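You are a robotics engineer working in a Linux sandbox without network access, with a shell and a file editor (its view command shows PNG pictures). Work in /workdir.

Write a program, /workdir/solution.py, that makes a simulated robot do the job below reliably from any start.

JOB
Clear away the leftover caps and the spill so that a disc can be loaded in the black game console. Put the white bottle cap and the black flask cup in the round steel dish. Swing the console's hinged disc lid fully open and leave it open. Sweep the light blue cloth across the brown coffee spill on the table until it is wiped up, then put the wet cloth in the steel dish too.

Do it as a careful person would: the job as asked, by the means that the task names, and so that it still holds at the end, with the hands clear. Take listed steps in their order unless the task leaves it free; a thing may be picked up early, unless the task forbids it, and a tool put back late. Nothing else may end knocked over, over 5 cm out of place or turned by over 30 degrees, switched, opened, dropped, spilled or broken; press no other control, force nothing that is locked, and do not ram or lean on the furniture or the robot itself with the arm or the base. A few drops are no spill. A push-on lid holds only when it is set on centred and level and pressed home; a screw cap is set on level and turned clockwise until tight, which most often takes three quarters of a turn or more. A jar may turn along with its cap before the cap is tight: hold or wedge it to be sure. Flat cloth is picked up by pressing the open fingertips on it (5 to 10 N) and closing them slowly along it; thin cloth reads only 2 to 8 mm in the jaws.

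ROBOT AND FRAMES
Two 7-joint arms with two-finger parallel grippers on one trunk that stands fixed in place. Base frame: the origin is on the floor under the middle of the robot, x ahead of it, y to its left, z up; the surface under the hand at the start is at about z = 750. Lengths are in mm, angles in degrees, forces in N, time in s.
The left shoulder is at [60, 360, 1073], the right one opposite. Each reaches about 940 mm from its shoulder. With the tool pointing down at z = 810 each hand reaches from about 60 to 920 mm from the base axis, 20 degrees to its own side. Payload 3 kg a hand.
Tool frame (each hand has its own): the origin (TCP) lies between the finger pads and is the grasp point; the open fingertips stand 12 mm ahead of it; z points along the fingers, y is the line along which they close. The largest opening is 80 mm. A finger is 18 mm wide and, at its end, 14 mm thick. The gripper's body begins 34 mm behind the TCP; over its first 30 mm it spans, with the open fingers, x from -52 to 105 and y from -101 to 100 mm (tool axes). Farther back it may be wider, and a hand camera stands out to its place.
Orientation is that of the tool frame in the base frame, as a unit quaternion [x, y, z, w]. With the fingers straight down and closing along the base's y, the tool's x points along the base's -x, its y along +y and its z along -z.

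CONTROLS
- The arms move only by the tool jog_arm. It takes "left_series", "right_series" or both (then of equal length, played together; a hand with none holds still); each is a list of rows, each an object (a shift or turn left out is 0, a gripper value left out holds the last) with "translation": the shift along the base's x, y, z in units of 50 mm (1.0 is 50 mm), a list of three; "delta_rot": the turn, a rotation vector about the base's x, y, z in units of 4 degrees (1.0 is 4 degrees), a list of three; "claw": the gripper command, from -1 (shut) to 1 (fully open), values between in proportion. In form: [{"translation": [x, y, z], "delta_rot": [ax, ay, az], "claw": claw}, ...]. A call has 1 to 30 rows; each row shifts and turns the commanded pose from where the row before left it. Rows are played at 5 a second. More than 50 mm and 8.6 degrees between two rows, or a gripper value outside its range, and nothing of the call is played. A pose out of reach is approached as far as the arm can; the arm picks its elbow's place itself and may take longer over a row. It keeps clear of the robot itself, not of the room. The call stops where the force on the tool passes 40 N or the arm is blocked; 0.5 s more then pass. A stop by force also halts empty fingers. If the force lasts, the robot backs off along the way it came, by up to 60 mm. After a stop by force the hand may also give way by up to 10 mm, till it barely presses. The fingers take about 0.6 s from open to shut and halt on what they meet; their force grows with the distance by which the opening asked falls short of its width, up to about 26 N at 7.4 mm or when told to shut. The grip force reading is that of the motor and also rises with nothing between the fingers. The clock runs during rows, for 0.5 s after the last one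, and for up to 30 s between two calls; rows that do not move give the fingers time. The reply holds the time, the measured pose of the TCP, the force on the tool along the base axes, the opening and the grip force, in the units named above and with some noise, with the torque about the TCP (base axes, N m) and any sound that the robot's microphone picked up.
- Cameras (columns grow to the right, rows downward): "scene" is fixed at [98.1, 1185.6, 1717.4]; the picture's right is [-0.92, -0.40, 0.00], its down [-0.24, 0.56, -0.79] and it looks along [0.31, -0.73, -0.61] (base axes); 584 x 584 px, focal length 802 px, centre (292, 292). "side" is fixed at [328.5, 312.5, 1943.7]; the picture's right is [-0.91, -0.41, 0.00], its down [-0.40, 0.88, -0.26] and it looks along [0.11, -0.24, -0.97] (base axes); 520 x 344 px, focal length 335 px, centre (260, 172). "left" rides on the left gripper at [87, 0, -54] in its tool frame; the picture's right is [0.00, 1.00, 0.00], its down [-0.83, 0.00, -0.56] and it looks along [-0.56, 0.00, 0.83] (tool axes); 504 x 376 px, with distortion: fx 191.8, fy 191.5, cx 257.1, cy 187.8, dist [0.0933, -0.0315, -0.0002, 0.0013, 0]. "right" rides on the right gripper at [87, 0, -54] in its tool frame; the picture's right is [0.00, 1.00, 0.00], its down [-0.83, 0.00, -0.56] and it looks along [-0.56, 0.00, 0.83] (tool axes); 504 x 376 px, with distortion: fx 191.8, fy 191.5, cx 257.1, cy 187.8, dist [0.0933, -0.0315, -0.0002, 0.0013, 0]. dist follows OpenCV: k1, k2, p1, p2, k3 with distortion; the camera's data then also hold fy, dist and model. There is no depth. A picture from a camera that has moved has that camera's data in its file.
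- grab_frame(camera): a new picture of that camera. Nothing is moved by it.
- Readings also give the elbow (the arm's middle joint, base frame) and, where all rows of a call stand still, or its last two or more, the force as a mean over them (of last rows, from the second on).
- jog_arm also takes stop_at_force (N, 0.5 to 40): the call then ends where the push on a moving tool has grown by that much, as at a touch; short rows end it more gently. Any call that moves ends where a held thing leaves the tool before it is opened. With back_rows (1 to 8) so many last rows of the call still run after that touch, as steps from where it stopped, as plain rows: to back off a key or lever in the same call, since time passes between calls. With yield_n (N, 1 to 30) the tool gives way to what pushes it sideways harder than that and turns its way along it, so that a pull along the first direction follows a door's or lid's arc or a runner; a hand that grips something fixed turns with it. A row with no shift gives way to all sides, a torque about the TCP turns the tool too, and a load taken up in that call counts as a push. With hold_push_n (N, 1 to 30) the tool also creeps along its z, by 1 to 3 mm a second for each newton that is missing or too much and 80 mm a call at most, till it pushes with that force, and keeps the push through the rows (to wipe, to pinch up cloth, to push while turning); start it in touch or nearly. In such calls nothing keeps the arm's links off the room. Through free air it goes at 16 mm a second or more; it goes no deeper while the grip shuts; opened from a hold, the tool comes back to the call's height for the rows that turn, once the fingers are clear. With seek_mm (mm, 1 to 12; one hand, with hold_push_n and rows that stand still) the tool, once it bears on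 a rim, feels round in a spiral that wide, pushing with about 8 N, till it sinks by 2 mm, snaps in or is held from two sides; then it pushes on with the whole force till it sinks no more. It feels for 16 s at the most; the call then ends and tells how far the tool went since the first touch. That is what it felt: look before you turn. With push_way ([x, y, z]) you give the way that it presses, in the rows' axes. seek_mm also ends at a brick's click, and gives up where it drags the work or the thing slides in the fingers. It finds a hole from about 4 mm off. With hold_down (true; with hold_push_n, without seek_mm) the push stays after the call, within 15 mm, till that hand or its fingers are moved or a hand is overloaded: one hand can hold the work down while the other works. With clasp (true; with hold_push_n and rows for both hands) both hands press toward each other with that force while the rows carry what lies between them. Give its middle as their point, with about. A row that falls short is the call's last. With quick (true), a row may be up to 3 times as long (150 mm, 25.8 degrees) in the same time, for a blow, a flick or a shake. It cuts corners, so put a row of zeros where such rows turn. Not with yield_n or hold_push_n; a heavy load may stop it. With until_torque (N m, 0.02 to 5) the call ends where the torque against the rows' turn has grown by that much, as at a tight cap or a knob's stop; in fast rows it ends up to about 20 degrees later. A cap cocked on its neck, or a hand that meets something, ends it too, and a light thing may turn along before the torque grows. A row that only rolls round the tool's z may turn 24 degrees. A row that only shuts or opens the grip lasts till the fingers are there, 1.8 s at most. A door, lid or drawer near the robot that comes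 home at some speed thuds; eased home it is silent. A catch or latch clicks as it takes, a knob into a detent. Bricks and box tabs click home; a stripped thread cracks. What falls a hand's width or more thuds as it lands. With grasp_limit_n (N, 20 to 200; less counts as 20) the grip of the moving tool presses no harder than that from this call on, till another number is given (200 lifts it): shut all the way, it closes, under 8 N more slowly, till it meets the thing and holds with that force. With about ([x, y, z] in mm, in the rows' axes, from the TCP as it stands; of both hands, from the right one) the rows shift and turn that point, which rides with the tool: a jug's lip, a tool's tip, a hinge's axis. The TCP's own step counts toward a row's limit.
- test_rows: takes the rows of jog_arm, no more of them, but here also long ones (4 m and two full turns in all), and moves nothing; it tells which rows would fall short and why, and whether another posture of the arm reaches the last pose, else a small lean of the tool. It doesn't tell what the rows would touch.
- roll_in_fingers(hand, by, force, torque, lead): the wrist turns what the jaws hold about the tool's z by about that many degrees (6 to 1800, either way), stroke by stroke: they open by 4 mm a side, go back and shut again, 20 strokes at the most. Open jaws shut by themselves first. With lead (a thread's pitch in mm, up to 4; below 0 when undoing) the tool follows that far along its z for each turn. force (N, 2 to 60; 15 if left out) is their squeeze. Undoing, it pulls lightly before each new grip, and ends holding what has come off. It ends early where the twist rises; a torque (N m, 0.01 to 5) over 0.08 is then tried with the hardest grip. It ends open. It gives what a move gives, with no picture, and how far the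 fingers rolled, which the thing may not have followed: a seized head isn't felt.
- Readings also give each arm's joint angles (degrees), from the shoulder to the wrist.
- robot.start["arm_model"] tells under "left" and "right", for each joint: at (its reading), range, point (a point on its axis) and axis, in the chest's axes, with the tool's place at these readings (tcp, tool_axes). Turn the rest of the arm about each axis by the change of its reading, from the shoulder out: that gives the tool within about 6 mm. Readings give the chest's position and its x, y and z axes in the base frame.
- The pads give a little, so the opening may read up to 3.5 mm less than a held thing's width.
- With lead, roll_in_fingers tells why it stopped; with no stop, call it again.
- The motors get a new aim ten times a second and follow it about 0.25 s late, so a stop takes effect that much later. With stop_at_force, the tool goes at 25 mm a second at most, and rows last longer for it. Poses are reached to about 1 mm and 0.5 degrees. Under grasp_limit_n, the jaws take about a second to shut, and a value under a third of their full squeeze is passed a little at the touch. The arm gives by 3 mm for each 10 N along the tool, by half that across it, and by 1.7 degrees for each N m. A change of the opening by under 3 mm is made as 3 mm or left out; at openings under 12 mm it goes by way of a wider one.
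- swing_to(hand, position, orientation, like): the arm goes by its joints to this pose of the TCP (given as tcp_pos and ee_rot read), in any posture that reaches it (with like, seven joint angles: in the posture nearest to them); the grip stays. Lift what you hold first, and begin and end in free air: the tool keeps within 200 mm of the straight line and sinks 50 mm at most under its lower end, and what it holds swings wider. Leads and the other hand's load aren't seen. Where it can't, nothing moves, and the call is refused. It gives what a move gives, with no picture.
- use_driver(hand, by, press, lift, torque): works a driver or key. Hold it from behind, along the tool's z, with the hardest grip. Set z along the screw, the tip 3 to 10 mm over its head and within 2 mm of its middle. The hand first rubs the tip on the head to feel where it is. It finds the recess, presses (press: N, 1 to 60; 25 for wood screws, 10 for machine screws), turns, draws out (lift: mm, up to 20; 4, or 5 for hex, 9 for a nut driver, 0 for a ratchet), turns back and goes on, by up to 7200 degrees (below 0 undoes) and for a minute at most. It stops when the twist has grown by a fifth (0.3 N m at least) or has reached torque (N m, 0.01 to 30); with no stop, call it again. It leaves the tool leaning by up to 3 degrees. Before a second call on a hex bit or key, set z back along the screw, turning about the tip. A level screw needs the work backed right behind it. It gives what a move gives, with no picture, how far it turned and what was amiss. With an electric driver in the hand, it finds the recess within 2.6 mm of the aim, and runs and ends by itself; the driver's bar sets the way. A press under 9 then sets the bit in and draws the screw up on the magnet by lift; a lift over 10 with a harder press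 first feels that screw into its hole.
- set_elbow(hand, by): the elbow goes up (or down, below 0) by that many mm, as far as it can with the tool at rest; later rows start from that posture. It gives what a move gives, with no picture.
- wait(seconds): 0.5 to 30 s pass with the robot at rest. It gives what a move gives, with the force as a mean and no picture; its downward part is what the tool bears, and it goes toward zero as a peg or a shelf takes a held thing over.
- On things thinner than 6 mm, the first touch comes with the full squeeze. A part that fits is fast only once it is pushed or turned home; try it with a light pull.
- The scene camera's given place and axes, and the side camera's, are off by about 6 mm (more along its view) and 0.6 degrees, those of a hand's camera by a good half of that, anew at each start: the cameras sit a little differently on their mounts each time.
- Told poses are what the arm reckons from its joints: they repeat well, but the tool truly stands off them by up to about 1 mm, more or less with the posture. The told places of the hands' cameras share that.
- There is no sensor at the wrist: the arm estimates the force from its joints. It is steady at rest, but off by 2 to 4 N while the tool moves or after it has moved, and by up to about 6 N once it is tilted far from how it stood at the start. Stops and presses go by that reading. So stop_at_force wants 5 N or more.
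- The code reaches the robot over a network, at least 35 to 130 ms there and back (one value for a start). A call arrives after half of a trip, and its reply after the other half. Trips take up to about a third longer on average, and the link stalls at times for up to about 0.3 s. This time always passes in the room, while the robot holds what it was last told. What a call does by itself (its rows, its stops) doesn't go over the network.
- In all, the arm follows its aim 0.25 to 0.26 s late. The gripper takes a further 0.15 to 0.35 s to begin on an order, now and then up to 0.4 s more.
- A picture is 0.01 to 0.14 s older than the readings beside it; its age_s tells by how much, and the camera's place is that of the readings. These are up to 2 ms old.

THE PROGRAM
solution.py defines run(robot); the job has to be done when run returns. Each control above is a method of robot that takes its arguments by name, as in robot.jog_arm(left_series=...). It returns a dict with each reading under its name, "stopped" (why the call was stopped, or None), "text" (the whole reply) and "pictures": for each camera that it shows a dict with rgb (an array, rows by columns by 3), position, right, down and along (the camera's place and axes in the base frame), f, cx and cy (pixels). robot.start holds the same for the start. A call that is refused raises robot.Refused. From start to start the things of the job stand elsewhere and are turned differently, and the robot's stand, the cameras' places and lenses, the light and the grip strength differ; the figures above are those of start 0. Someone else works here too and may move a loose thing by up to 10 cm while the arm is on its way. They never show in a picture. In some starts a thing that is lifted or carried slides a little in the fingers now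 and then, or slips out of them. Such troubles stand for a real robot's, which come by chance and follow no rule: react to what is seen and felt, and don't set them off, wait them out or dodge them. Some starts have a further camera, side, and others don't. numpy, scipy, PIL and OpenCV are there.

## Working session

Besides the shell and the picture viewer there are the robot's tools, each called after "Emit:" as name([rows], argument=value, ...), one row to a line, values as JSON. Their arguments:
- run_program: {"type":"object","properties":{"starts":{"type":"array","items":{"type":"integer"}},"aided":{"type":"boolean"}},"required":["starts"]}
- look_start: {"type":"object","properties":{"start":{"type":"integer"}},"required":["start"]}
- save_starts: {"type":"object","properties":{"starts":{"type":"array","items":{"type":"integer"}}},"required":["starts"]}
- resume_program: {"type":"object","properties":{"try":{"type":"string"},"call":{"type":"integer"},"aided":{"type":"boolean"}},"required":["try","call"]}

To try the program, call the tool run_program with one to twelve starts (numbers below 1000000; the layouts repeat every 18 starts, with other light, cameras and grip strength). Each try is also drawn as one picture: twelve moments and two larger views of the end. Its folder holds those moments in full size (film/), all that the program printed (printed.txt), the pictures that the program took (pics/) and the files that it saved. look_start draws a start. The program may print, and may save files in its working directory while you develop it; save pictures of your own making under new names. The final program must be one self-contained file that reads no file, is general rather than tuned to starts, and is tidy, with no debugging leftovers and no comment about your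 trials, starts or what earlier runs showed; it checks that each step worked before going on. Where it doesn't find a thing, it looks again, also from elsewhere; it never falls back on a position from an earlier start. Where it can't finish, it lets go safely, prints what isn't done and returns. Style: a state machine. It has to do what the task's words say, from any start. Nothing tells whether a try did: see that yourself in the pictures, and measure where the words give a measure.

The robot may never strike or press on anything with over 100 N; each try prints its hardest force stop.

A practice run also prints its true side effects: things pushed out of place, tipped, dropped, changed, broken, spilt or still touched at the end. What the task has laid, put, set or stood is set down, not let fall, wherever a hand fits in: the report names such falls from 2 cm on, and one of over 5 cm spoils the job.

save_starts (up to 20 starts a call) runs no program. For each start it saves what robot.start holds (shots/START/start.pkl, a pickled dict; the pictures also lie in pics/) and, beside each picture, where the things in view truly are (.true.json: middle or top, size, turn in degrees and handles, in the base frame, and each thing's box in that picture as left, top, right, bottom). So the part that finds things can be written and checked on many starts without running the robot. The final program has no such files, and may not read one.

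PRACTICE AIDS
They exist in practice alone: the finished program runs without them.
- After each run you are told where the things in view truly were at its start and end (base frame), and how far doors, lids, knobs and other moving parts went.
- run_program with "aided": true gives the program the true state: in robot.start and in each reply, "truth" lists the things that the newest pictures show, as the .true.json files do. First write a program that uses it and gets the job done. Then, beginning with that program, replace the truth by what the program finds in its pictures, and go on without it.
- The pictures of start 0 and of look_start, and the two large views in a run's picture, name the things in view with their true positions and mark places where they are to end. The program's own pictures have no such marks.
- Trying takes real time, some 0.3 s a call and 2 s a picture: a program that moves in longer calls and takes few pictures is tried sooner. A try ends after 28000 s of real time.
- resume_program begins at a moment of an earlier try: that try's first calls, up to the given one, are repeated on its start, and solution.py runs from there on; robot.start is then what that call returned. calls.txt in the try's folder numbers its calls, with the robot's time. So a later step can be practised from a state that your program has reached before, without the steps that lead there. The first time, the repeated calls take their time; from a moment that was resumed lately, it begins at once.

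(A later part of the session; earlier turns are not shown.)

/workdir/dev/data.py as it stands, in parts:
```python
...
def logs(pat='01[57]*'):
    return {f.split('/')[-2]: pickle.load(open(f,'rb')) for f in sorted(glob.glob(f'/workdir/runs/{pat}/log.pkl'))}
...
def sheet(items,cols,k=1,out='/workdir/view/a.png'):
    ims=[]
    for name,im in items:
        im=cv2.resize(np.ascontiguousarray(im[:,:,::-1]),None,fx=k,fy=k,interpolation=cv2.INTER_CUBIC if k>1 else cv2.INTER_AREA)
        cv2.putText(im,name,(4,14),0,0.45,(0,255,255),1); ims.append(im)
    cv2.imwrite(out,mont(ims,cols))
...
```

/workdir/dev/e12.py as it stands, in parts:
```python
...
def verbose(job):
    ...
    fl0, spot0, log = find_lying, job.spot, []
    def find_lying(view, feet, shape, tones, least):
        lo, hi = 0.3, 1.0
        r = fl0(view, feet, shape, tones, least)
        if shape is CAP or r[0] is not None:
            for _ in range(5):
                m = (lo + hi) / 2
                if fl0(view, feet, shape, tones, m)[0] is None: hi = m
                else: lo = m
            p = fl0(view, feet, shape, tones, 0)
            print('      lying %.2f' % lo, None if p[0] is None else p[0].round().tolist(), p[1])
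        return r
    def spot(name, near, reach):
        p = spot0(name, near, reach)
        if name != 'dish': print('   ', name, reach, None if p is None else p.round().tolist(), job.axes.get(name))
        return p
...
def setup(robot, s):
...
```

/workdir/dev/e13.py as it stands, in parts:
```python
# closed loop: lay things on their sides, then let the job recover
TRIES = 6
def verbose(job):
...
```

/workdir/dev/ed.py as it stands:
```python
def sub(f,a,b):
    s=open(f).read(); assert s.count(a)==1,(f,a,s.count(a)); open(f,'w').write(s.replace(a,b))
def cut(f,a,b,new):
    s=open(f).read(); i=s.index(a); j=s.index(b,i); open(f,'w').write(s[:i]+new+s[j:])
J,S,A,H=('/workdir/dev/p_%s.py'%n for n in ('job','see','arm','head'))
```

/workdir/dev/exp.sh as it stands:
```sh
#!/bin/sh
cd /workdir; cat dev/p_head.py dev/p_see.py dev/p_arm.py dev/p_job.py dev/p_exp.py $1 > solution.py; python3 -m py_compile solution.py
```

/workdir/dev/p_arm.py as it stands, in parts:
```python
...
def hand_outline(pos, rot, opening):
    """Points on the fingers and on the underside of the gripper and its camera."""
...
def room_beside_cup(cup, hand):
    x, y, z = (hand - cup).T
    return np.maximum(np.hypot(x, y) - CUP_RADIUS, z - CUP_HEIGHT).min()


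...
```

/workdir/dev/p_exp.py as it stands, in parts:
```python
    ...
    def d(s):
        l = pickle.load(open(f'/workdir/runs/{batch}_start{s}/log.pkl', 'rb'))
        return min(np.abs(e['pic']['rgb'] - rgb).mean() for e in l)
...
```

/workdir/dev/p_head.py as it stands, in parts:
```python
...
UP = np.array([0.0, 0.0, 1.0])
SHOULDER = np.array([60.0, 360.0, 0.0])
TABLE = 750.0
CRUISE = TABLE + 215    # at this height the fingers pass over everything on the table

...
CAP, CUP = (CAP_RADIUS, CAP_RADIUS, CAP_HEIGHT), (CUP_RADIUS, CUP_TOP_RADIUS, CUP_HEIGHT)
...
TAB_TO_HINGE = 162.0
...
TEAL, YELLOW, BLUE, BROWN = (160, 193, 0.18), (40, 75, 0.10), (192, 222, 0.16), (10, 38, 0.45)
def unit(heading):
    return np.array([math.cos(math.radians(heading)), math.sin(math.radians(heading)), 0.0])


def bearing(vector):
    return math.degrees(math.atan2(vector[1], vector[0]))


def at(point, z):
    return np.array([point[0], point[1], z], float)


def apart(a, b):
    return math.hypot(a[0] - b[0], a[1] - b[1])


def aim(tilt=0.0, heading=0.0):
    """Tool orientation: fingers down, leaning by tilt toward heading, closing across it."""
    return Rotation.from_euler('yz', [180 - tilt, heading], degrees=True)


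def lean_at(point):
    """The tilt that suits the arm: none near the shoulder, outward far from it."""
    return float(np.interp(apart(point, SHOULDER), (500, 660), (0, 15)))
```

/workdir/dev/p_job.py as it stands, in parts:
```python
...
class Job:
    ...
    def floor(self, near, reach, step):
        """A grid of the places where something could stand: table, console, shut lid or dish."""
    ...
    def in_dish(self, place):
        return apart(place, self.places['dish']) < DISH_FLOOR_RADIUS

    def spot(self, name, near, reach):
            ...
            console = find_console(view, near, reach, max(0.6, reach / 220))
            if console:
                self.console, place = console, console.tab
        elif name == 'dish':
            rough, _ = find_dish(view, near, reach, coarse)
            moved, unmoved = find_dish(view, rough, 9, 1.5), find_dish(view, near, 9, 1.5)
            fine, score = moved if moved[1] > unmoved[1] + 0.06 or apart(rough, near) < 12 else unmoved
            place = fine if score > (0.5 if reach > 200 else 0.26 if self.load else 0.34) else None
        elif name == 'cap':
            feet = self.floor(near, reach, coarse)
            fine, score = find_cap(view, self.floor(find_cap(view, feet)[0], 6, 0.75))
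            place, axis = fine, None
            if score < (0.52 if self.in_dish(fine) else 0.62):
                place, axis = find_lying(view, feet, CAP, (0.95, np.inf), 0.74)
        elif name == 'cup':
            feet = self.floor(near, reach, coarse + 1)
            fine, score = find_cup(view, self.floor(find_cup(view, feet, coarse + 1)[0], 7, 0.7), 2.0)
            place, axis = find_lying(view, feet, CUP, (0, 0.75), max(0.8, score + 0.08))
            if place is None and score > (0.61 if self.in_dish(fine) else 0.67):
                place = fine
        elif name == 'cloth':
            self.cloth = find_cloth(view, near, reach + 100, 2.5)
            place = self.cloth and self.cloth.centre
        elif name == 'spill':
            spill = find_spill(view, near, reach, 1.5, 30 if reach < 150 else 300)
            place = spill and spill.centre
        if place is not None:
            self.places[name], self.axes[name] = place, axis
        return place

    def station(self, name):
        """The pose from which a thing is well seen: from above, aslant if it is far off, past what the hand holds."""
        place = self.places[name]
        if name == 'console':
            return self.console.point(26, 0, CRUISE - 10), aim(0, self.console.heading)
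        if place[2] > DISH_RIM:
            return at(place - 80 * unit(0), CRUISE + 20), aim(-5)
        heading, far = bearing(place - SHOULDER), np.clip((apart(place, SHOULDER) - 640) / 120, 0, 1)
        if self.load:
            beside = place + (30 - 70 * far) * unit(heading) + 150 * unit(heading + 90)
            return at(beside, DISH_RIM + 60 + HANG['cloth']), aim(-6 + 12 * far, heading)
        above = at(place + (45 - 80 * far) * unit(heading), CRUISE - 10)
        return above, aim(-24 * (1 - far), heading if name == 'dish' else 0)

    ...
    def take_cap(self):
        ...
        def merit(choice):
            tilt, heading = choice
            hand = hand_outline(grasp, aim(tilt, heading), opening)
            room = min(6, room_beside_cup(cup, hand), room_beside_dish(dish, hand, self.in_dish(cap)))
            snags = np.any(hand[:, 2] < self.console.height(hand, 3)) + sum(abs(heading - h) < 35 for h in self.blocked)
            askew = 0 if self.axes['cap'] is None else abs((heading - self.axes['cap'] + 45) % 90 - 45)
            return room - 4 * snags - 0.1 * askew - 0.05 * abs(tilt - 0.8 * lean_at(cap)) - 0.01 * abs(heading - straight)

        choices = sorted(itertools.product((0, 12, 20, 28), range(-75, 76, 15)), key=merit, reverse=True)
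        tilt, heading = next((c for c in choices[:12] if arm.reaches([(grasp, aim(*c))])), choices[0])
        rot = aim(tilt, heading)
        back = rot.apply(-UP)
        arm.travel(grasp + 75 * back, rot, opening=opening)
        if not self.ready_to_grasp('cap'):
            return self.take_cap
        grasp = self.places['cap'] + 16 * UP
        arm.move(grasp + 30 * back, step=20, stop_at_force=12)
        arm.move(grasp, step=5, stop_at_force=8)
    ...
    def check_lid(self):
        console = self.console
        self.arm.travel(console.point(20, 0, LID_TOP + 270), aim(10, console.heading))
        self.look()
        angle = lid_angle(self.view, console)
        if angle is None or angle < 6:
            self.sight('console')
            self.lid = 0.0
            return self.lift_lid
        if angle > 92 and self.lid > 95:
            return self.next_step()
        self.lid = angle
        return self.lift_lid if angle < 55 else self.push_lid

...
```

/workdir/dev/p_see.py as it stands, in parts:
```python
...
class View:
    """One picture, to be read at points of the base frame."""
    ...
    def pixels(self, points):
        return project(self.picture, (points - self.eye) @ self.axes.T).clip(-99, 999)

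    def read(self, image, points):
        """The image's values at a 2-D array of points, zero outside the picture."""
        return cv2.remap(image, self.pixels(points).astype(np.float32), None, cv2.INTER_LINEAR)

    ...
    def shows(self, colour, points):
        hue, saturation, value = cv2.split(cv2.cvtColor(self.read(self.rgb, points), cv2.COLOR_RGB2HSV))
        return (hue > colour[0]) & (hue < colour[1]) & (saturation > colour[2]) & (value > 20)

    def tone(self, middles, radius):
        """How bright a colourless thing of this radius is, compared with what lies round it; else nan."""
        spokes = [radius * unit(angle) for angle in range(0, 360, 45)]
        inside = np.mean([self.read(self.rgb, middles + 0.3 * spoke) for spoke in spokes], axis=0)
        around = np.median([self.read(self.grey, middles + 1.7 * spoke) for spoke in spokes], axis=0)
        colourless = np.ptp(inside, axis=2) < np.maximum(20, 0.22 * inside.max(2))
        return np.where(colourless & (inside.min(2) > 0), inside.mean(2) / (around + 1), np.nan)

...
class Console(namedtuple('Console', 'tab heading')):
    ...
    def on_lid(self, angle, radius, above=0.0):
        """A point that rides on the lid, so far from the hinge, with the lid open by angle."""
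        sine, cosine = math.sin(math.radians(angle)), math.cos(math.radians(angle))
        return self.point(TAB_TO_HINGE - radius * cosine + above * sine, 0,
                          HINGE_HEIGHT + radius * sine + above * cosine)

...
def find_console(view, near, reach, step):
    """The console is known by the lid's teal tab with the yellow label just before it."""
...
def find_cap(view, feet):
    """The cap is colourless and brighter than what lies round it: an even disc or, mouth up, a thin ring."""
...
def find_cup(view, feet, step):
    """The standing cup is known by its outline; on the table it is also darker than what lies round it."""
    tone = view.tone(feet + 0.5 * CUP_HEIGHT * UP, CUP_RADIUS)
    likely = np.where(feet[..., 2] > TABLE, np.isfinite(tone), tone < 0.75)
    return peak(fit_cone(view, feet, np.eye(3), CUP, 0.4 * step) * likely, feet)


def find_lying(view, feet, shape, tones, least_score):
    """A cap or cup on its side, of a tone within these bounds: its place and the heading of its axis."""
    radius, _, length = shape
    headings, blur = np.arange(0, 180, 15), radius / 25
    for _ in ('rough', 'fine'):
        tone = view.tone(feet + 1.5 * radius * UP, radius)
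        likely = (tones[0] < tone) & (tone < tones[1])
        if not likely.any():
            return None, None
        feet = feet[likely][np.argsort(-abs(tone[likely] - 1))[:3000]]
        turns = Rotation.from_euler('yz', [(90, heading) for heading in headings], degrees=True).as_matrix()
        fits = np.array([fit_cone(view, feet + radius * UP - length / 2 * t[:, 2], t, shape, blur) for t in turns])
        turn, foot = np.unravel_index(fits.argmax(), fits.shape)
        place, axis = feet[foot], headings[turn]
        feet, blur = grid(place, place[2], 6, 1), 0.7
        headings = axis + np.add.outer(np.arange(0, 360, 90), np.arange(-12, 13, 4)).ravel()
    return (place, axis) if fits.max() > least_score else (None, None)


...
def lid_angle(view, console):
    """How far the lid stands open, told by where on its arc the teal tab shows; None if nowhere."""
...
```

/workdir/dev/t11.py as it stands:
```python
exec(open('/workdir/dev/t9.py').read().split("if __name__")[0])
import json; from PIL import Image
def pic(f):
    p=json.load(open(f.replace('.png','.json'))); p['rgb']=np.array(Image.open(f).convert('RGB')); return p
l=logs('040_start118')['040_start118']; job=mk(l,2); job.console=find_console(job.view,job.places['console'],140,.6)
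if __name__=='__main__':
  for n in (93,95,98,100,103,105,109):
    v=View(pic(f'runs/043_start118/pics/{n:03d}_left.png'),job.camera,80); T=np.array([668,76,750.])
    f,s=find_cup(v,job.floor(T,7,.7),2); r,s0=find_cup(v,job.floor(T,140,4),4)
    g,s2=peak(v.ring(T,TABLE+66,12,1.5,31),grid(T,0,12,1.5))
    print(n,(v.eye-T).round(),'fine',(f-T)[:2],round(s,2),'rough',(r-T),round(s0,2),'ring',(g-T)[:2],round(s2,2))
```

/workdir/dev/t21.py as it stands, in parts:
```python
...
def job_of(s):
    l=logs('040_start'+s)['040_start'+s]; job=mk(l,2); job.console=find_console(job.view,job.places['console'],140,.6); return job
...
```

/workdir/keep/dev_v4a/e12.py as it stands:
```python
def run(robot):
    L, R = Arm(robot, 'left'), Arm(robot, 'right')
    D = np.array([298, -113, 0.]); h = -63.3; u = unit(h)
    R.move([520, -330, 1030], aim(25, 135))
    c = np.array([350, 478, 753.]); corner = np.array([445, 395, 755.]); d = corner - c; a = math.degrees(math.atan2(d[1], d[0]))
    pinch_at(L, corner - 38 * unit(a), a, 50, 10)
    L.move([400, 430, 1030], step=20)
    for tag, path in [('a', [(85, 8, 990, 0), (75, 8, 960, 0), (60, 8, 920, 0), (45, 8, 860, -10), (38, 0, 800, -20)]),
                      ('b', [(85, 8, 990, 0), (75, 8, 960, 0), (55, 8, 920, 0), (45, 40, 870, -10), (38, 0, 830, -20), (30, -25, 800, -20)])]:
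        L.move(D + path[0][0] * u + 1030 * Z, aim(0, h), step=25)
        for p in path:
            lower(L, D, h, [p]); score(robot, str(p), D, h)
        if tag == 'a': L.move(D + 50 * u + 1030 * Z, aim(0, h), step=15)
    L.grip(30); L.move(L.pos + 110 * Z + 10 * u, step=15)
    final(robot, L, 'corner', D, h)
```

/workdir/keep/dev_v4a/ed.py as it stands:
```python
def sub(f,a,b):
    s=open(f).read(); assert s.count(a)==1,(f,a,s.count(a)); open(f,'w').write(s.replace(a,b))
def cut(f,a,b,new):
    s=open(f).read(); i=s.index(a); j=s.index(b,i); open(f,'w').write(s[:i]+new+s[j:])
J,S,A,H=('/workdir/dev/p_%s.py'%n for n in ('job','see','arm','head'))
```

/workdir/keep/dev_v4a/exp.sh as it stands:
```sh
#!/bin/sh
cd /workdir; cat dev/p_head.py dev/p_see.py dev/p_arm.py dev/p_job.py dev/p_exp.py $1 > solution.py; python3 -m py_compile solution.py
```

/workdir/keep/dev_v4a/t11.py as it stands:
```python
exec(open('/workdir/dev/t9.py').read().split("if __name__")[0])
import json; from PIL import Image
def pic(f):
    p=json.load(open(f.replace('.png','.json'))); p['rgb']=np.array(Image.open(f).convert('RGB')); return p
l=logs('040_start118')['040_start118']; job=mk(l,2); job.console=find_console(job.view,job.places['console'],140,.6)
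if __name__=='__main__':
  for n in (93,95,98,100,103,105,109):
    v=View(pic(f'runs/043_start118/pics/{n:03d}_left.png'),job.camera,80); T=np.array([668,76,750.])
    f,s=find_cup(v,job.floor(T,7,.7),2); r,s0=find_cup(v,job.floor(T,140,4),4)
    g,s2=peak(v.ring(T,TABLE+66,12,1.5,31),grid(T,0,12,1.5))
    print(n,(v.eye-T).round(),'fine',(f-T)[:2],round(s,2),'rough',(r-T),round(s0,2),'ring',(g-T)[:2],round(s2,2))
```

```bash
cd /workdir; cat > dev/t27.py <<'EOF'
exec(open('/workdir/dev/t21.py').read().split("if __name__")[0])
job=job_of('116'); fs=sorted(glob.glob('runs/070_start116/pics/*left.png')); items=[]
def score(v,feet,tones):
    lo,hi=0.2,1
    for _ in range(6):
        m=(lo+hi)/2
        if find_lying(v,feet,CAP,tones,m)[0] is None: hi=m
        else: lo=m
    return round(lo,2),find_lying(v,feet,CAP,tones,0)[0]
for i,T in ((2,(598,331)),(5,(439,299)),(8,(522,122))):
    p=pic(fs[i]); v=View(p,job.camera,80); T=at(T,750)
    print(i,v.eye.round(),score(v,job.floor(T,6,1.5),(0,99)),score(v,job.floor(T,6,1.5),(0.95,99)),'tone',v.tone((T+22*UP)[None,None],15))
    feet=job.floor([500,220,0],360,3); feet[feet[...,0]<230]=[5000,0,750]; print('   all',score(v,feet,(0.95,99)))
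    items.append((str(i),cv2.getRectSubPix(p['rgb'],(100,100),tuple(map(float,v.pixels(T+15*UP))))))
p=pic(fs[9]); v=View(p,job.camera,80); T=np.array([522,122,750.]); items.append(('9',cv2.getRectSubPix(p['rgb'],(100,100),tuple(map(float,v.pixels(T+15*UP))))))
print([(h,round(float(v.read(v.log,hand_outline(T+16*UP,aim(0,h),52)[None,:16]).std()),2)) for h in range(-75,76,15)])
sheet(items,4,3)
EOF
python3 dev/t27.py
```

```text
2 [ 315. -160.  910.] (0.2, None) (0.2, None) tone [[nan]]
   all (0.7, array([ 375., -129.,  764.]))
5 [508. 333. 896.] (0.2, None) (0.2, None) tone [[nan]]
   all (0.76, array([599., 331., 750.]))
8 [360. 255. 895.] (0.2, None) (0.2, None) tone [[nan]]
   all (0.84, array([440., 300., 750.]))
[(-75, 0.43), (-60, 0.57), (-45, 0.46), (-30, 0.47), (-15, 0.36), (0, 0.13), (15, 0.28), (30, 0.39), (45, 0.35), (60, 0.44), (75, 0.37)]
```

View /workdir/view/a.png

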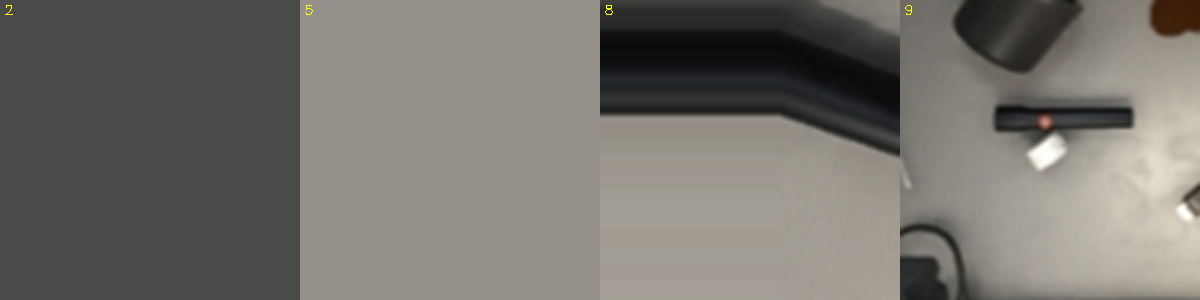

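```bash
cd /workdir; sed -i 's/((2,(598,331)),(5,(439,299)),(8,(522,122)))/((3,(598,331)),(6,(439,299)),(9,(522,122)))/; s/fs\[9\]/fs[10]/' dev/t27.py; python3 dev/t27.py
```

```text
3 [ 371.  221. 1219.] (0.7, array([602.5, 334. , 750. ])) (0.7, array([602.5, 334. , 750. ])) tone [[1.4]]
   all (0.7, array([603., 334., 750.]))
6 [ 372.  221. 1219.] (0.74, array([440.5, 300. , 750. ])) (0.74, array([440.5, 300. , 750. ])) tone [[1.6]]
   all (0.74, array([441., 300., 750.]))
9 [ 371.  222. 1218.] (0.86, array([525., 119., 750.])) (0.86, array([525., 119., 750.])) tone [[1.7]]
   all (0.86, array([525., 119., 750.]))
[(-75, 0.5), (-60, 0.56), (-45, 0.56), (-30, 0.5), (-15, 0.54), (0, 0.23), (15, 0.47), (30, 0.52), (45, 0.5), (60, 0.53), (75, 0.47)]
```

View /workdir/view/a.png

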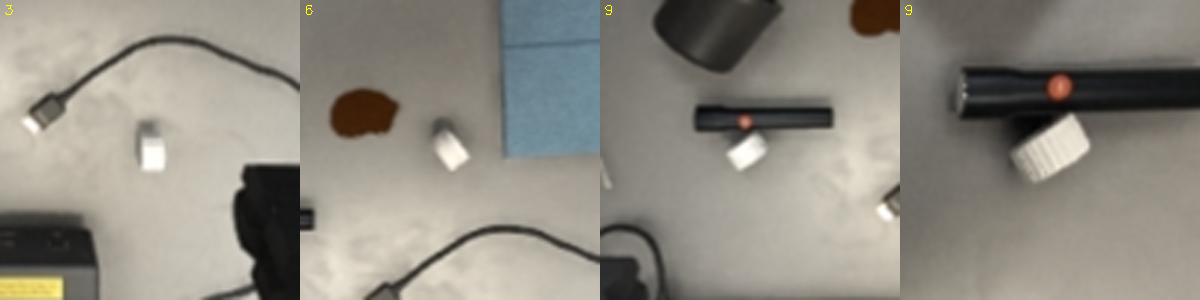

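```bash
cd /workdir; python3 - <<'EOF'
exec(open('/workdir/dev/ed.py').read())
sub(S,"likely = (tones[0] < tone) & (tone < tones[1])","likely = (tones[0] < tone) & (tone < tones[1]) & (feet[..., 0] > ROBOT_FRONT)")
sub(H,"TABLE = 750.0\n","ROBOT_FRONT, TABLE = 230.0, 750.0\n")
sub(J,"(0.95, np.inf), 0.74)","(0.95, np.inf), 0.66 if reach > 200 else 0.74)")
cut(J,"            askew = 0 if","\n        choices = sorted(itertools","""            clutter = self.view.read(self.view.log, hand[None, :16]).std() if cap[2] < TABLE + 1 else 0
            askew = 0 if self.axes['cap'] is None else abs((heading - self.axes['cap'] + 45) % 90 - 45)
            awkward = 0.04 * askew + 0.05 * abs(tilt - 0.8 * lean_at(cap)) + 0.01 * abs(heading - straight)
            return room - 4 * snags - 8 * clutter - awkward
""")
EOF
cat > dev/t28.py <<'EOF'
exec(open('/workdir/dev/t21.py').read().split("if __name__")[0])
def score(v,feet,tones):
    lo,hi=0.4,1
    for _ in range(5):
        m=(lo+hi)/2
        if find_lying(v,feet,CAP,tones,m)[0] is None: hi=m
        else: lo=m
    return round(lo,2),find_lying(v,feet,CAP,tones,0)[0]
out=[]
for k,l in {**logs('058*'),**logs('062*'),**logs('040*'),**logs('039*')}.items():
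    if not l or l[0]['tag']!='prepare' or len(l)<5: continue
    job=mk(l,1); d=l[1]['found'].get('dish')
    if d is None: continue
    job.places['dish']=d; s,p=score(job.view,job.floor(d,140,3),(0.95,99)); out.append((s,k[-3:],None if p is None else round(apart(p,d))))
print(sorted(out)[::-1])
EOF
python3 dev/t28.py
```

```text
[(0.7, '124', 27), (0.68, '115', 71), (0.66, '126', 73), (0.66, '118', 74), (0.64, '129', 44), (0.64, '121', 72), (0.62, '133', 70), (0.62, '128', 43), (0.62, '123', 44), (0.62, '120', 42), (0.62, '113', 43), (0.61, '134', 69), (0.61, '132', 42), (0.61, '130', 34), (0.61, '119', 74), (0.61, '116', 71), (0.61, '114', 42), (0.61, '111', 43), (0.59, '135', 37), (0.59, '131', 44), (0.59, '125', 43), (0.59, '112', 35), (0.59, '110', 43), (0.57, '127', 42), (0.57, '122', 70), (0.53, '117', 40)]
```

```bash
cd /workdir; cat dev/e12.py > dev/e13.py; cat >> dev/e13.py <<'EOF'
def run(robot):
    job = setup(robot, '116'); job.places['cap'] = np.array([420., -100, 750]); job.places['cup'] = np.array([600., 200, 750])
    job.todo.update({'lid': job.check_lid, 'wipe': job.take_cloth, 'cloth': job.check_cloth})
    verbose(job); job.run()
EOF
dev/exp.sh dev/e13.py; tail -1 runs/070_start116/calls.txt
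```

```text
133 277.8 s jog_arm
```

Emit:
resume_program(try="070_start116", call=133)

```text
start 116: the program ran to its end; ended at 511 s after 100 calls; force stops 0; side effects: none; picture: runs/071_start116/film.png
truly, at the start (base frame, mm): bottle cap middle [750.0, 170.0, 819.0], turned -90.0 degrees; steel parts dish middle [357.0, -162.0, 771.0], turned -171.0 degrees; flask cup middle [820.0, 220.0, 844.0], turned -90.0 degrees; disc lid middle [796.0, 203.0, 809.0], turned to -0.0 degrees (shut 0.0, open 100.0); microfibre cloth middle [350.0, 428.0, 753.0], its own corners [[254.0, 511.0, 754.0], [266.0, 333.0, 753.0], [445.0, 345.0, 755.0], [434.0, 524.0, 753.0]], 100% lying open; alcohol bottle middle [527.0, -238.0, 846.0], turned -38.0 degrees; hook pick middle [545.0, -55.0, 758.0], turned 1.0 degrees; wooden toothpick middle [515.0, -102.0, 751.0], turned 13.0 degrees; cotton bud middle [520.0, -8.0, 752.0], turned 17.0 degrees; small glass dish middle [575.0, -145.0, 767.0], turned -90.0 degrees; torch button middle [495.0, 120.0, 770.0], slid to -0.0 (shut 0.0, open 2.0); pocket torch middle [495.0, 135.0, 760.0], turned -90.0 degrees; monitor screen middle [890.0, 570.0, 988.0], turned to -0.0 degrees (shut -3.0, open 12.0); video lead middle [662.0, 402.0, 754.0]; right thumb stick middle [557.0, 641.0, 791.0], turned to 0.0 degrees (shut 0.0, open 20.0); right stick dome middle [557.0, 641.0, 778.0], turned to -0.0 degrees (shut 0.0, open 20.0)
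truly, at the end (base frame, mm): bottle cap middle [520.0, 120.0, 765.0], turned 123.0 degrees; steel parts dish middle [353.0, -157.0, 771.0], turned -167.0 degrees; flask cup middle [333.0, -144.0, 800.0], turned -135.0 degrees; disc lid middle [890.0, 203.0, 890.0], turned to 100.0 degrees (shut 0.0, open 100.0); microfibre cloth middle [355.0, -162.0, 819.0], its own corners [[373.0, -80.0, 794.0], [363.0, -156.0, 838.0], [372.0, -182.0, 767.0], [437.0, -167.0, 789.0]], 32% lying open; flowered mug middle [559.0, -620.0, 802.0], turned -131.0 degrees; torch button middle [494.0, 119.0, 770.0], slid to -0.0 (shut 0.0, open 2.0); pocket torch middle [494.0, 133.0, 760.0], turned -92.0 degrees; console video plug middle [565.0, 247.0, 755.0], turned -140.0 degrees; alcohol bottle middle [527.0, -238.0, 846.0], turned -38.0 degrees
truly, parts that move: disc lid turns from 0 (shut) to 100 (open) degrees: -0 at the start, -0 to 100 on the way, 100 at the end; torch button slides from 0 (shut) to 2 (open) mm: -0 at the start, -0 to -0 on the way, -0 at the end; monitor screen turns from -3 (shut) to 12 (open) degrees: -0 at the start, -0 to -0 on the way, -0 at the end; right thumb stick turns from 0 (shut) to 20 (open) degrees: 0 at the start, 0 to 0 on the way, 0 at the end; right stick dome turns from 0 (shut) to 20 (open) degrees: -0 at the start, -0 to -0 on the way, -0 at the end; blue case lid turns from 0 (shut) to 178 (open) degrees: -0 at the start, -0 to -0 on the way, -0 at the end; console power button slides from 0 (shut) to 2 (open) mm: -0 at the start, -0 to -0 on the way, -0 at the end; monitor power button slides from 0 (shut) to 2 (open) mm: -0 at the start, -0 to -0 on the way, -0 at the end
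      lying 0.63 [403.0, -219.0, 750.0] 142
    cap 140 None None
      lying 0.72 [379.0, -186.0, 764.0] 75
    cap 360 [379.0, -186.0, 764.0] 75
      lying 0.74 [399.0, -148.0, 764.0] 251
    cap 140 [399.0, -148.0, 764.0] 251
    cup 140 None None
    cup 360 None None
      lying 0.93 [409.0, 106.0, 750.0] 323
    cup 360 [409.0, 106.0, 750.0] 323
      lying 0.93 [410.0, 108.0, 750.0] 323
    cup 140 [410.0, 108.0, 750.0] 323
      lying 0.91 [409.0, 105.0, 750.0] 322
    cup 20 [409.0, 105.0, 750.0] 322
      lying 0.82 [341.0, -145.0, 764.0] 304
    cup 40 [341.0, -145.0, 764.0] 304
lift_lid: the tab is not in the fingers
    console 140 [717.0, 204.0, 817.0] None
    spill 140 [411.0, 230.0, 750.0] None
    cloth 140 [351.0, 429.0, 754.0] None
    spill 100 None None
    cloth 140 [347.0, 439.0, 754.0] None
    cloth 140 [347.0, 434.0, 754.0] None
cloth in/out 12136 216 86.0
All done.
```

```bash
cd /workdir; python3 - <<'EOF'
exec(open('/workdir/dev/ed.py').read())
cut(J, "        elif name == 'cap':\n", "        elif name == 'cloth':", '''        elif name == 'cap':
            place, axis = self.spot_cap(self.floor(near, reach, coarse), reach > 200)
        elif name == 'cup':
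            place, axis = self.spot_cup(self.floor(near, reach, coarse + 1), coarse + 1)
''')
sub(J, "    def station(self, name):", '''    def spot_cap(self, feet, from_afar):
        """The cap's place and, on its side, its axis; the dish's gleams look much like a cap on its side."""
        rough, _ = find_cap(self.view, feet)
        place, score = find_cap(self.view, self.floor(rough, 6, 0.75))
        if score > (0.52 if self.in_dish(place) else 0.62):
            return place, None
        place, axis, score = find_lying(self.view, feet, CAP, (0.95, np.inf))
        found = score > 0.66 and score > (0.83 if self.in_dish(place) else 0 if from_afar else 0.75)
        return place if found else None, axis

    def spot_cup(self, feet, step):
        """The cup's place and, on its side, its axis."""
        rough, _ = find_cup(self.view, feet, step)
        place, score = find_cup(self.view, self.floor(rough, 7, 0.7), 2.0)
        lying, axis, lying_score = find_lying(self.view, feet, CUP, (0, 0.75))
        if lying_score > max(0.8, score + 0.08):
            return lying, axis
        return place if score > (0.61 if self.in_dish(place) else 0.67) else None, None

    def station(self, name):''')
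sub(S,"def find_lying(view, feet, shape, tones, least_score):","def find_lying(view, feet, shape, tones):")
sub(S,"its place and the heading of its axis.","its place, its axis's heading and its score.")
sub(S,"            return None, None\n        feet =","            return feet[0, 0], None, 0.0\n        feet =")
sub(S,"    return (place, axis) if fits.max() > least_score else (None, None)","    return place, axis, fits.max()")
sub(J,"""        found = score > 0.66 and score > (0.83 if self.in_dish(place) else 0 if from_afar else 0.75)
        return place if found else None, axis""","""        return place if score > (0.83 if self.in_dish(place) else 0.66 if from_afar else 0.75) else None, axis""")
s=open('dev/e12.py').read(); i=s.index("    def find_lying(view"); j=s.index("    def spot(name")
s=s[:i]+'''    def find_lying(view, feet, shape, tones):
        r = fl0(view, feet, shape, tones)
        if shape is CAP or r[2] > .75: print('      lying %.2f' % r[2], r[0].round().tolist(), r[1])
        return r
'''+s[j:]; open('dev/e12.py','w').write(s)
EOF
cat > dev/t29.py <<'EOF'
exec(open('/workdir/dev/t21.py').read().split("if __name__")[0])
job=job_of('116'); fs=sorted(glob.glob('runs/071_start116/pics/*left.png')); items=[]; print(job.console)
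for f in fs:
    p=pic(f); v=View(p,job.camera,80)
    if abs(v.eye[2]-1140)<60 and v.eye[0]>560:
        c=job.console; angles=np.arange(-8,116); across=np.arange(-18,19,4)[:,None]*unit(c.heading+90)
        pts=np.array([c.on_lid(a,TAB_TO_HINGE+2,4)+across for a in angles]); teal=v.shows(TEAL,pts).mean(1)>.6
        print(f[-12:-9],v.eye.round(),lid_angle(v,c),angles[teal]); im=p['rgb'].copy()
        for q in v.pixels(pts[::4,[0,-1]]).reshape(-1,2): cv2.circle(im,tuple(q.astype(int).tolist()),1,(255,0,0),-1)
        items.append((f[-12:-9],im))
sheet(items,3,1)
EOF
python3 dev/t29.py
```

```text
Console(tab=array([717.6, 203.7, 817. ]), heading=-0.2023824975065602)
210 [ 637.  206. 1119.] 8.0 [7 8 9]
218 [ 639.  205. 1120.] 1.0 [-8 -7 -6 -5  7  8  9 10]
237 [ 639.  206. 1119.] 103.5 [ 92  93  94  95  96  97  98  99 100 101 102 103 104 105 106 107 108 109 110 111 112 113 114 115]
```

View /workdir/view/a.png

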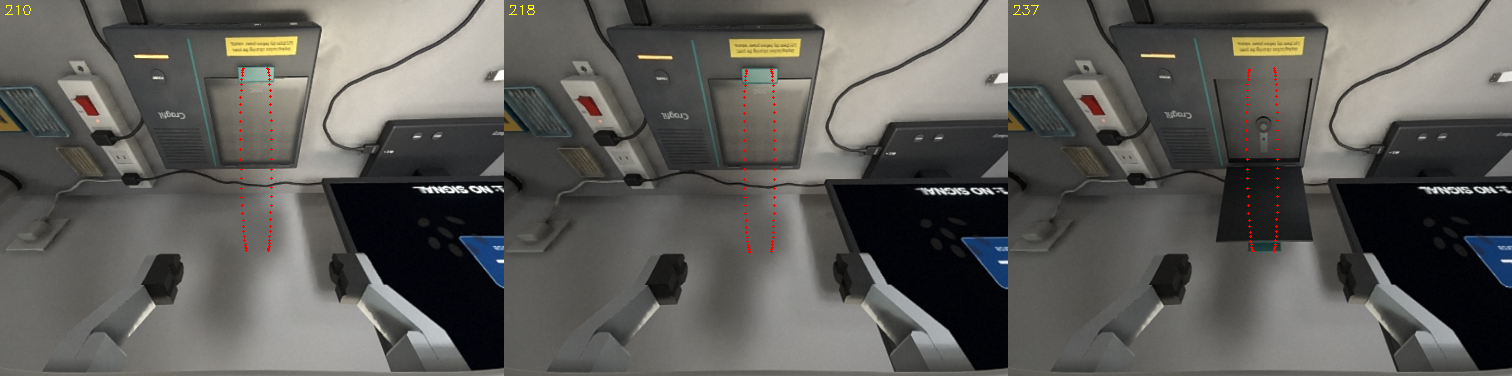

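```bash
cd /workdir; cat > dev/t30.py <<'EOF'
exec(open('/workdir/dev/t21.py').read().split("if __name__")[0])
for k,l in {**logs('058*'),**logs('062*'),**logs('040*'),**logs('039*')}.items():
    if not l or l[0]['tag']!='prepare' or len(l)<5: continue
    job=mk(l,1); e=[e for e in l if e['found'].get('console') is not None][1]; c=find_console(View(e['pic'],job.camera,e['gap']),e['found']['console'],140,.6); o=[]
    for e in l:
        if e['tag']!='check_lid': continue
        v=View(e['pic'],job.camera,e['gap']); angles=np.arange(-8,116); across=np.arange(-18,19,4)[:,None]*unit(c.heading+90)
        pts=np.array([c.on_lid(a,TAB_TO_HINGE+2,4)+across for a in angles]); teal=v.shows(TEAL,pts).mean(1)>.6
        o.append('%s[%d..%d n%d]'%(lid_angle(v,c),angles[teal].min(),angles[teal].max(),teal.sum()) if teal.any() else None)
    print(k[-3:],*o)
EOF
python3 dev/t30.py
```

```text
121 1.0[-8..10 n19] 101.5[91..112 n22]
122 1.5[-8..11 n20] 102.0[92..112 n21]
123 1.0[-8..10 n19] 99.5[91..108 n18]
124 1.0[-8..10 n19] 98.0[90..106 n17]
125 1.0[-8..10 n19] 100.5[91..110 n20]
126 1.0[-8..10 n19] 102.5[91..114 n24]
127 1.5[-8..11 n20] 103.5[92..115 n24]
128 1.0[-8..10 n19] 100.5[91..110 n20]
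129 1.0[-8..10 n19] 101.5[91..112 n22]
131 1.0[-8..10 n19] 103.5[92..115 n24]
132 1.0[-8..10 n19] 104.0[93..115 n23]
133 1.0[-8..10 n19] 103.5[92..115 n24]
134 -3.0[-8..5 n11] 103.5[92..115 n24]
135 1.0[-8..10 n19] 100.5[92..109 n18]
116 0.5[-8..9 n18] 104.0[93..115 n23]
117
118 1.0[-8..10 n19] 103.5[92..115 n24]
119 3.5[-8..10 n14] 100.0[92..108 n17]
120 1.0[-8..10 n19] 101.0[91..111 n21]
130 1.0[-8..10 n19] 103.0[92..114 n23]
110 -3.0[-8..10 n11] 104.0[93..115 n23]
111 1.0[-8..10 n19] 103.5[92..115 n24]
112 1.0[-8..10 n19] 100.0[91..109 n19]
113 1.0[-8..10 n19] 103.5[92..115 n24]
114 1.5[-8..11 n20] 103.5[92..115 n24]
115 1.0[-8..10 n19] 102.0[92..112 n21]
```

```bash
cd /workdir; python3 - <<'EOF'
exec(open('/workdir/dev/ed.py').read())
sub(J,"if angle is None or angle < 6:","if angle is None or angle < 15:    # from here the first degrees look like none")
EOF
cat dev/e12.py > dev/e13.py; cat >> dev/e13.py <<'EOF'
def run(robot):
    job = setup(robot, '116'); job.places['cap'] = np.array([420., -100, 750]); job.places['cup'] = np.array([600., 200, 750])
    job.todo.update({'lid': job.check_lid, 'wipe': job.take_cloth, 'cloth': job.check_cloth})
    verbose(job); job.run()
EOF
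dev/exp.sh dev/e13.py
```

```text
(no output)
```

Emit:
resume_program(try="070_start116", call=133)

```text
start 116: the program ran to its end; ended at 384 s after 56 calls; force stops 0; side effects: none; picture: runs/072_start116/film.png
truly, at the start (base frame, mm): bottle cap middle [750.0, 170.0, 819.0], turned -90.0 degrees; steel parts dish middle [357.0, -162.0, 771.0], turned -171.0 degrees; flask cup middle [820.0, 220.0, 844.0], turned -90.0 degrees; disc lid middle [796.0, 203.0, 809.0], turned to -0.0 degrees (shut 0.0, open 100.0); microfibre cloth middle [350.0, 428.0, 753.0], its own corners [[254.0, 511.0, 754.0], [266.0, 333.0, 753.0], [445.0, 345.0, 755.0], [434.0, 524.0, 753.0]], 100% lying open; alcohol bottle middle [527.0, -238.0, 846.0], turned -38.0 degrees; hook pick middle [545.0, -55.0, 758.0], turned 1.0 degrees; wooden toothpick middle [515.0, -102.0, 751.0], turned 13.0 degrees; cotton bud middle [520.0, -8.0, 752.0], turned 17.0 degrees; small glass dish middle [575.0, -145.0, 767.0], turned -90.0 degrees; torch button middle [495.0, 120.0, 770.0], slid to -0.0 (shut 0.0, open 2.0); pocket torch middle [495.0, 135.0, 760.0], turned -90.0 degrees; monitor screen middle [890.0, 570.0, 988.0], turned to -0.0 degrees (shut -3.0, open 12.0); video lead middle [662.0, 402.0, 754.0]; right thumb stick middle [557.0, 641.0, 791.0], turned to 0.0 degrees (shut 0.0, open 20.0); right stick dome middle [557.0, 641.0, 778.0], turned to -0.0 degrees (shut 0.0, open 20.0)
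truly, at the end (base frame, mm): bottle cap middle [520.0, 120.0, 765.0], turned 123.0 degrees; steel parts dish middle [360.0, -162.0, 771.0], turned -172.0 degrees; flask cup middle [408.0, 106.0, 787.0], turned -128.0 degrees; disc lid middle [796.0, 203.0, 809.0], turned to -0.0 degrees (shut 0.0, open 100.0); microfibre cloth middle [350.0, 428.0, 753.0], its own corners [[254.0, 511.0, 754.0], [266.0, 333.0, 753.0], [445.0, 345.0, 755.0], [434.0, 524.0, 753.0]], 100% lying open; flowered mug middle [559.0, -620.0, 802.0], turned -131.0 degrees; torch button middle [485.0, 107.0, 770.0], slid to -0.0 (shut 0.0, open 2.0); pocket torch middle [488.0, 122.0, 760.0], turned -99.0 degrees; console video plug middle [565.0, 247.0, 755.0], turned -140.0 degrees; alcohol bottle middle [527.0, -238.0, 846.0], turned -38.0 degrees; cotton bud middle [520.0, -8.0, 752.0], turned 17.0 degrees
truly, parts that move: disc lid turns from 0 (shut) to 100 (open) degrees: -0 at the start, -0 to -0 on the way, -0 at the end; torch button slides from 0 (shut) to 2 (open) mm: -0 at the start, -0 to -0 on the way, -0 at the end; monitor screen turns from -3 (shut) to 12 (open) degrees: -0 at the start, -0 to -0 on the way, -0 at the end; right thumb stick turns from 0 (shut) to 20 (open) degrees: 0 at the start, 0 to 0 on the way, 0 at the end; right stick dome turns from 0 (shut) to 20 (open) degrees: -0 at the start, -0 to -0 on the way, -0 at the end; console power button slides from 0 (shut) to 2 (open) mm: -0 at the start, -0 to -0 on the way, -0 at the end; power strip switch turns from -12 (shut) to 12 (open) degrees: 12 at the start, 12 to 12 on the way, 12 at the end
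      lying 0.58 [405.0, -216.0, 750.0] 146
    cap 140 None None
      lying 0.73 [379.0, -185.0, 764.0] 259
    cap 360 None None
      lying 0.74 [375.0, -185.0, 764.0] 67
    cap 360 None None
      lying 0.87 [525.0, 120.0, 750.0] 30
    cap 360 [525.0, 120.0, 750.0] 30
      lying 0.88 [522.0, 122.0, 750.0] 34
    cap 140 [522.0, 122.0, 750.0] 34
      lying 0.93 [408.0, 108.0, 750.0] 322
    cup 160 [408.0, 108.0, 750.0] 322
      lying 0.71 [522.0, 124.0, 750.0] 214
    cap 20 None 34
      lying 0.86 [523.0, 122.0, 750.0] 34
    cap 140 [523.0, 122.0, 750.0] 34
      lying 0.92 [408.0, 106.0, 750.0] 322
    cup 160 [408.0, 106.0, 750.0] 322
      lying 0.67 [522.0, 124.0, 750.0] 214
    cap 20 None 34
take_cap: the fingers met something above the cap
      lying 0.88 [522.0, 122.0, 750.0] 214
    cap 140 [522.0, 122.0, 750.0] 214
      lying 0.93 [408.0, 108.0, 750.0] 323
    cup 160 [408.0, 108.0, 750.0] 323
      lying 0.80 [522.0, 120.0, 750.0] 34
    cap 20 [522.0, 120.0, 750.0] 34
take_cap: the fingers met something above the cap
      lying 0.87 [523.0, 122.0, 750.0] 34
    cap 140 [523.0, 122.0, 750.0] 34
      lying 0.93 [408.0, 106.0, 750.0] 322
    cup 160 [408.0, 106.0, 750.0] 322
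      lying 0.68 [522.0, 124.0, 750.0] 34
    cap 20 None 34
      lying 0.86 [522.0, 122.0, 750.0] 34
    cap 140 [522.0, 122.0, 750.0] 34
      lying 0.91 [408.0, 106.0, 750.0] 323
    cup 160 [408.0, 106.0, 750.0] 323
      lying 0.71 [522.0, 124.0, 750.0] 214
    cap 20 None 34
take_cap: the fingers met something above the cap
      lying 0.88 [522.0, 122.0, 750.0] 34
    cap 140 [522.0, 122.0, 750.0] 34
      lying 0.93 [408.0, 108.0, 750.0] 323
    cup 160 [408.0, 108.0, 750.0] 323
      lying 0.79 [523.0, 119.0, 750.0] 38
    cap 20 [523.0, 119.0, 750.0] 38
take_cap: the fingers met something above the cap
Not done: put the bottle cap in the dish; put the flask cup in the dish; lid; wipe; cloth
```

```bash
cd /workdir; cat > dev/t31.py <<'EOF'
exec(open('/workdir/dev/t21.py').read().split("if __name__")[0])
job=job_of('116'); fs=sorted(glob.glob('runs/072_start116/pics/*left.png')); items=[]
v=View(pic(fs[4]),job.camera,80); cap=np.array([522,122,750.]); cup=np.array([408,108,750.]); print(v.eye)
for tilt in (-12,0,12):
    print(tilt,[(h,round(room_beside_cup(cup,hand_outline(cap+16*UP,aim(tilt,h),52))),round(float(v.read(v.log,hand_outline(cap+16*UP,aim(tilt,h),52)[None,:16]).std()),2)) for h in range(-75,76,15)])
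for f in fs[5:]:
    p=pic(f)
    if p['position'][2]<950: print(f[-12:-9],round(bearing(p['right'])-90))
EOF
python3 dev/t31.py
```

```text
[ 506.1   99.7 1042.1]
-12 [(-75, -13, 0.61), (-60, -4, 0.64), (-45, 14, 0.67), (-30, 10, 0.63), (-15, 10, 0.52), (0, 14, 0.21), (15, 14, 0.49), (30, 10, 0.52), (45, 10, 0.47), (60, 15, 0.52), (75, -6, 0.43)]
0 [(-75, -16, 0.66), (-60, -12, 0.62), (-45, 14, 0.65), (-30, -4, 0.7), (-15, -4, 0.44), (0, -4, 0.2), (15, -4, 0.42), (30, -4, 0.55), (45, -4, 0.53), (60, 12, 0.52), (75, -13, 0.42)]
12 [(-75, -20, 0.68), (-60, -18, 0.64), (-45, 7, 0.68), (-30, -7, 0.67), (-15, -27, 0.4), (0, -27, 0.2), (15, -27, 0.36), (30, -26, 0.5), (45, -5, 0.61), (60, 6, 0.53), (75, -20, 0.43)]
188 60
194 60
204 -45
214 60
219 60
229 -45
```

```bash
cd /workdir; python3 - <<'EOF'
exec(open('/workdir/dev/ed.py').read())
sub(J,"itertools.product((0, 12, 20, 28), range(-75, 76, 15))","itertools.product((-12, 0, 12, 20, 28), range(-75, 76, 15))")
EOF
sed -i 's/^TRIES = 6/TRIES = 12/' dev/e13.py; dev/exp.sh dev/e13.py
```

```text
(no output)
```

Emit:
resume_program(try="070_start116", call=133)

```text
start 116: the program ran to its end; ended at 499 s after 113 calls; force stops 0; side effects: none; picture: runs/073_start116/film.png
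truly, at the start (base frame, mm): bottle cap middle [750.0, 170.0, 819.0], turned -90.0 degrees; steel parts dish middle [357.0, -162.0, 771.0], turned -171.0 degrees; flask cup middle [820.0, 220.0, 844.0], turned -90.0 degrees; disc lid middle [796.0, 203.0, 809.0], turned to -0.0 degrees (shut 0.0, open 100.0); microfibre cloth middle [350.0, 428.0, 753.0], its own corners [[254.0, 511.0, 754.0], [266.0, 333.0, 753.0], [445.0, 345.0, 755.0], [434.0, 524.0, 753.0]], 100% lying open; alcohol bottle middle [527.0, -238.0, 846.0], turned -38.0 degrees; hook pick middle [545.0, -55.0, 758.0], turned 1.0 degrees; wooden toothpick middle [515.0, -102.0, 751.0], turned 13.0 degrees; cotton bud middle [520.0, -8.0, 752.0], turned 17.0 degrees; small glass dish middle [575.0, -145.0, 767.0], turned -90.0 degrees; torch button middle [495.0, 120.0, 770.0], slid to -0.0 (shut 0.0, open 2.0); pocket torch middle [495.0, 135.0, 760.0], turned -90.0 degrees; monitor screen middle [890.0, 570.0, 988.0], turned to -0.0 degrees (shut -3.0, open 12.0); video lead middle [662.0, 402.0, 754.0]; right thumb stick middle [557.0, 641.0, 791.0], turned to 0.0 degrees (shut 0.0, open 20.0); right stick dome middle [557.0, 641.0, 778.0], turned to -0.0 degrees (shut 0.0, open 20.0)
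truly, at the end (base frame, mm): steel parts dish middle [365.0, -154.0, 771.0], turned -169.0 degrees; flask cup middle [347.0, -135.0, 800.0], turned -137.0 degrees; disc lid middle [890.0, 203.0, 890.0], turned to 100.0 degrees (shut 0.0, open 100.0); microfibre cloth middle [385.0, -179.0, 791.0], its own corners [[409.0, -197.0, 772.0], [385.0, -148.0, 833.0], [399.0, -212.0, 790.0], [430.0, -166.0, 821.0]], 20% lying open; flowered mug middle [559.0, -620.0, 802.0], turned -131.0 degrees; torch button middle [494.0, 119.0, 770.0], slid to -0.0 (shut 0.0, open 2.0); pocket torch middle [494.0, 133.0, 760.0], turned -92.0 degrees; console video plug middle [565.0, 247.0, 755.0], turned -140.0 degrees; alcohol bottle middle [527.0, -238.0, 846.0], turned -38.0 degrees; cotton bud middle [520.0, -8.0, 752.0], turned 17.0 degrees; console power plug middle [657.0, 53.0, 779.0], turned -90.0 degrees
truly, parts that move: disc lid turns from 0 (shut) to 100 (open) degrees: -0 at the start, -0 to 100 on the way, 100 at the end; torch button slides from 0 (shut) to 2 (open) mm: -0 at the start, -0 to -0 on the way, -0 at the end; monitor screen turns from -3 (shut) to 12 (open) degrees: -0 at the start, -0 to -0 on the way, -0 at the end; right thumb stick turns from 0 (shut) to 20 (open) degrees: 0 at the start, 0 to 0 on the way, 0 at the end; right stick dome turns from 0 (shut) to 20 (open) degrees: -0 at the start, -0 to -0 on the way, -0 at the end; console power button slides from 0 (shut) to 2 (open) mm: -0 at the start, -0 to -0 on the way, -0 at the end; power strip switch turns from -12 (shut) to 12 (open) degrees: 12 at the start, 12 to 12 on the way, 12 at the end; blue case lid turns from 0 (shut) to 178 (open) degrees: -0 at the start, -0 to -0 on the way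, -0 at the end
      lying 0.65 [403.0, -219.0, 750.0] 146
    cap 140 None None
      lying 0.73 [379.0, -186.0, 764.0] 75
    cap 360 None None
      lying 0.73 [373.0, -184.0, 764.0] 60
    cap 360 None None
      lying 0.88 [525.0, 119.0, 750.0] 30
    cap 360 [525.0, 119.0, 750.0] 30
      lying 0.87 [523.0, 122.0, 750.0] 34
    cap 140 [523.0, 122.0, 750.0] 34
      lying 0.93 [408.0, 107.0, 750.0] 322
    cup 160 [408.0, 107.0, 750.0] 322
      lying 0.70 [523.0, 121.0, 750.0] 214
    cap 20 None 34
      lying 0.87 [523.0, 121.0, 750.0] 214
    cap 140 [523.0, 121.0, 750.0] 214
      lying 0.90 [409.0, 107.0, 750.0] 322
    cup 160 [409.0, 107.0, 750.0] 322
      lying 0.68 [522.0, 121.0, 750.0] 210
    cap 20 None 214
      lying 0.92 [414.0, -163.0, 764.0] 34
    cap 70 [414.0, -163.0, 764.0] 34
      lying 0.95 [410.0, 107.0, 750.0] 322
    cup 140 [410.0, 107.0, 750.0] 322
      lying 0.91 [408.0, 105.0, 750.0] 322
    cup 20 [408.0, 105.0, 750.0] 322
      lying 0.89 [348.0, -137.0, 764.0] 300
    cup 40 [348.0, -137.0, 764.0] 300
    console 140 [717.0, 204.0, 817.0] None
    spill 140 [411.0, 230.0, 750.0] None
    cloth 140 [351.0, 429.0, 754.0] None
    spill 100 None None
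    cloth 140 [348.0, 439.0, 754.0] None
    cloth 140 [348.0, 435.0, 754.0] None
cloth in/out 6788 1216 98.0
cloth in/out 6632 524 92.0
All done.
```

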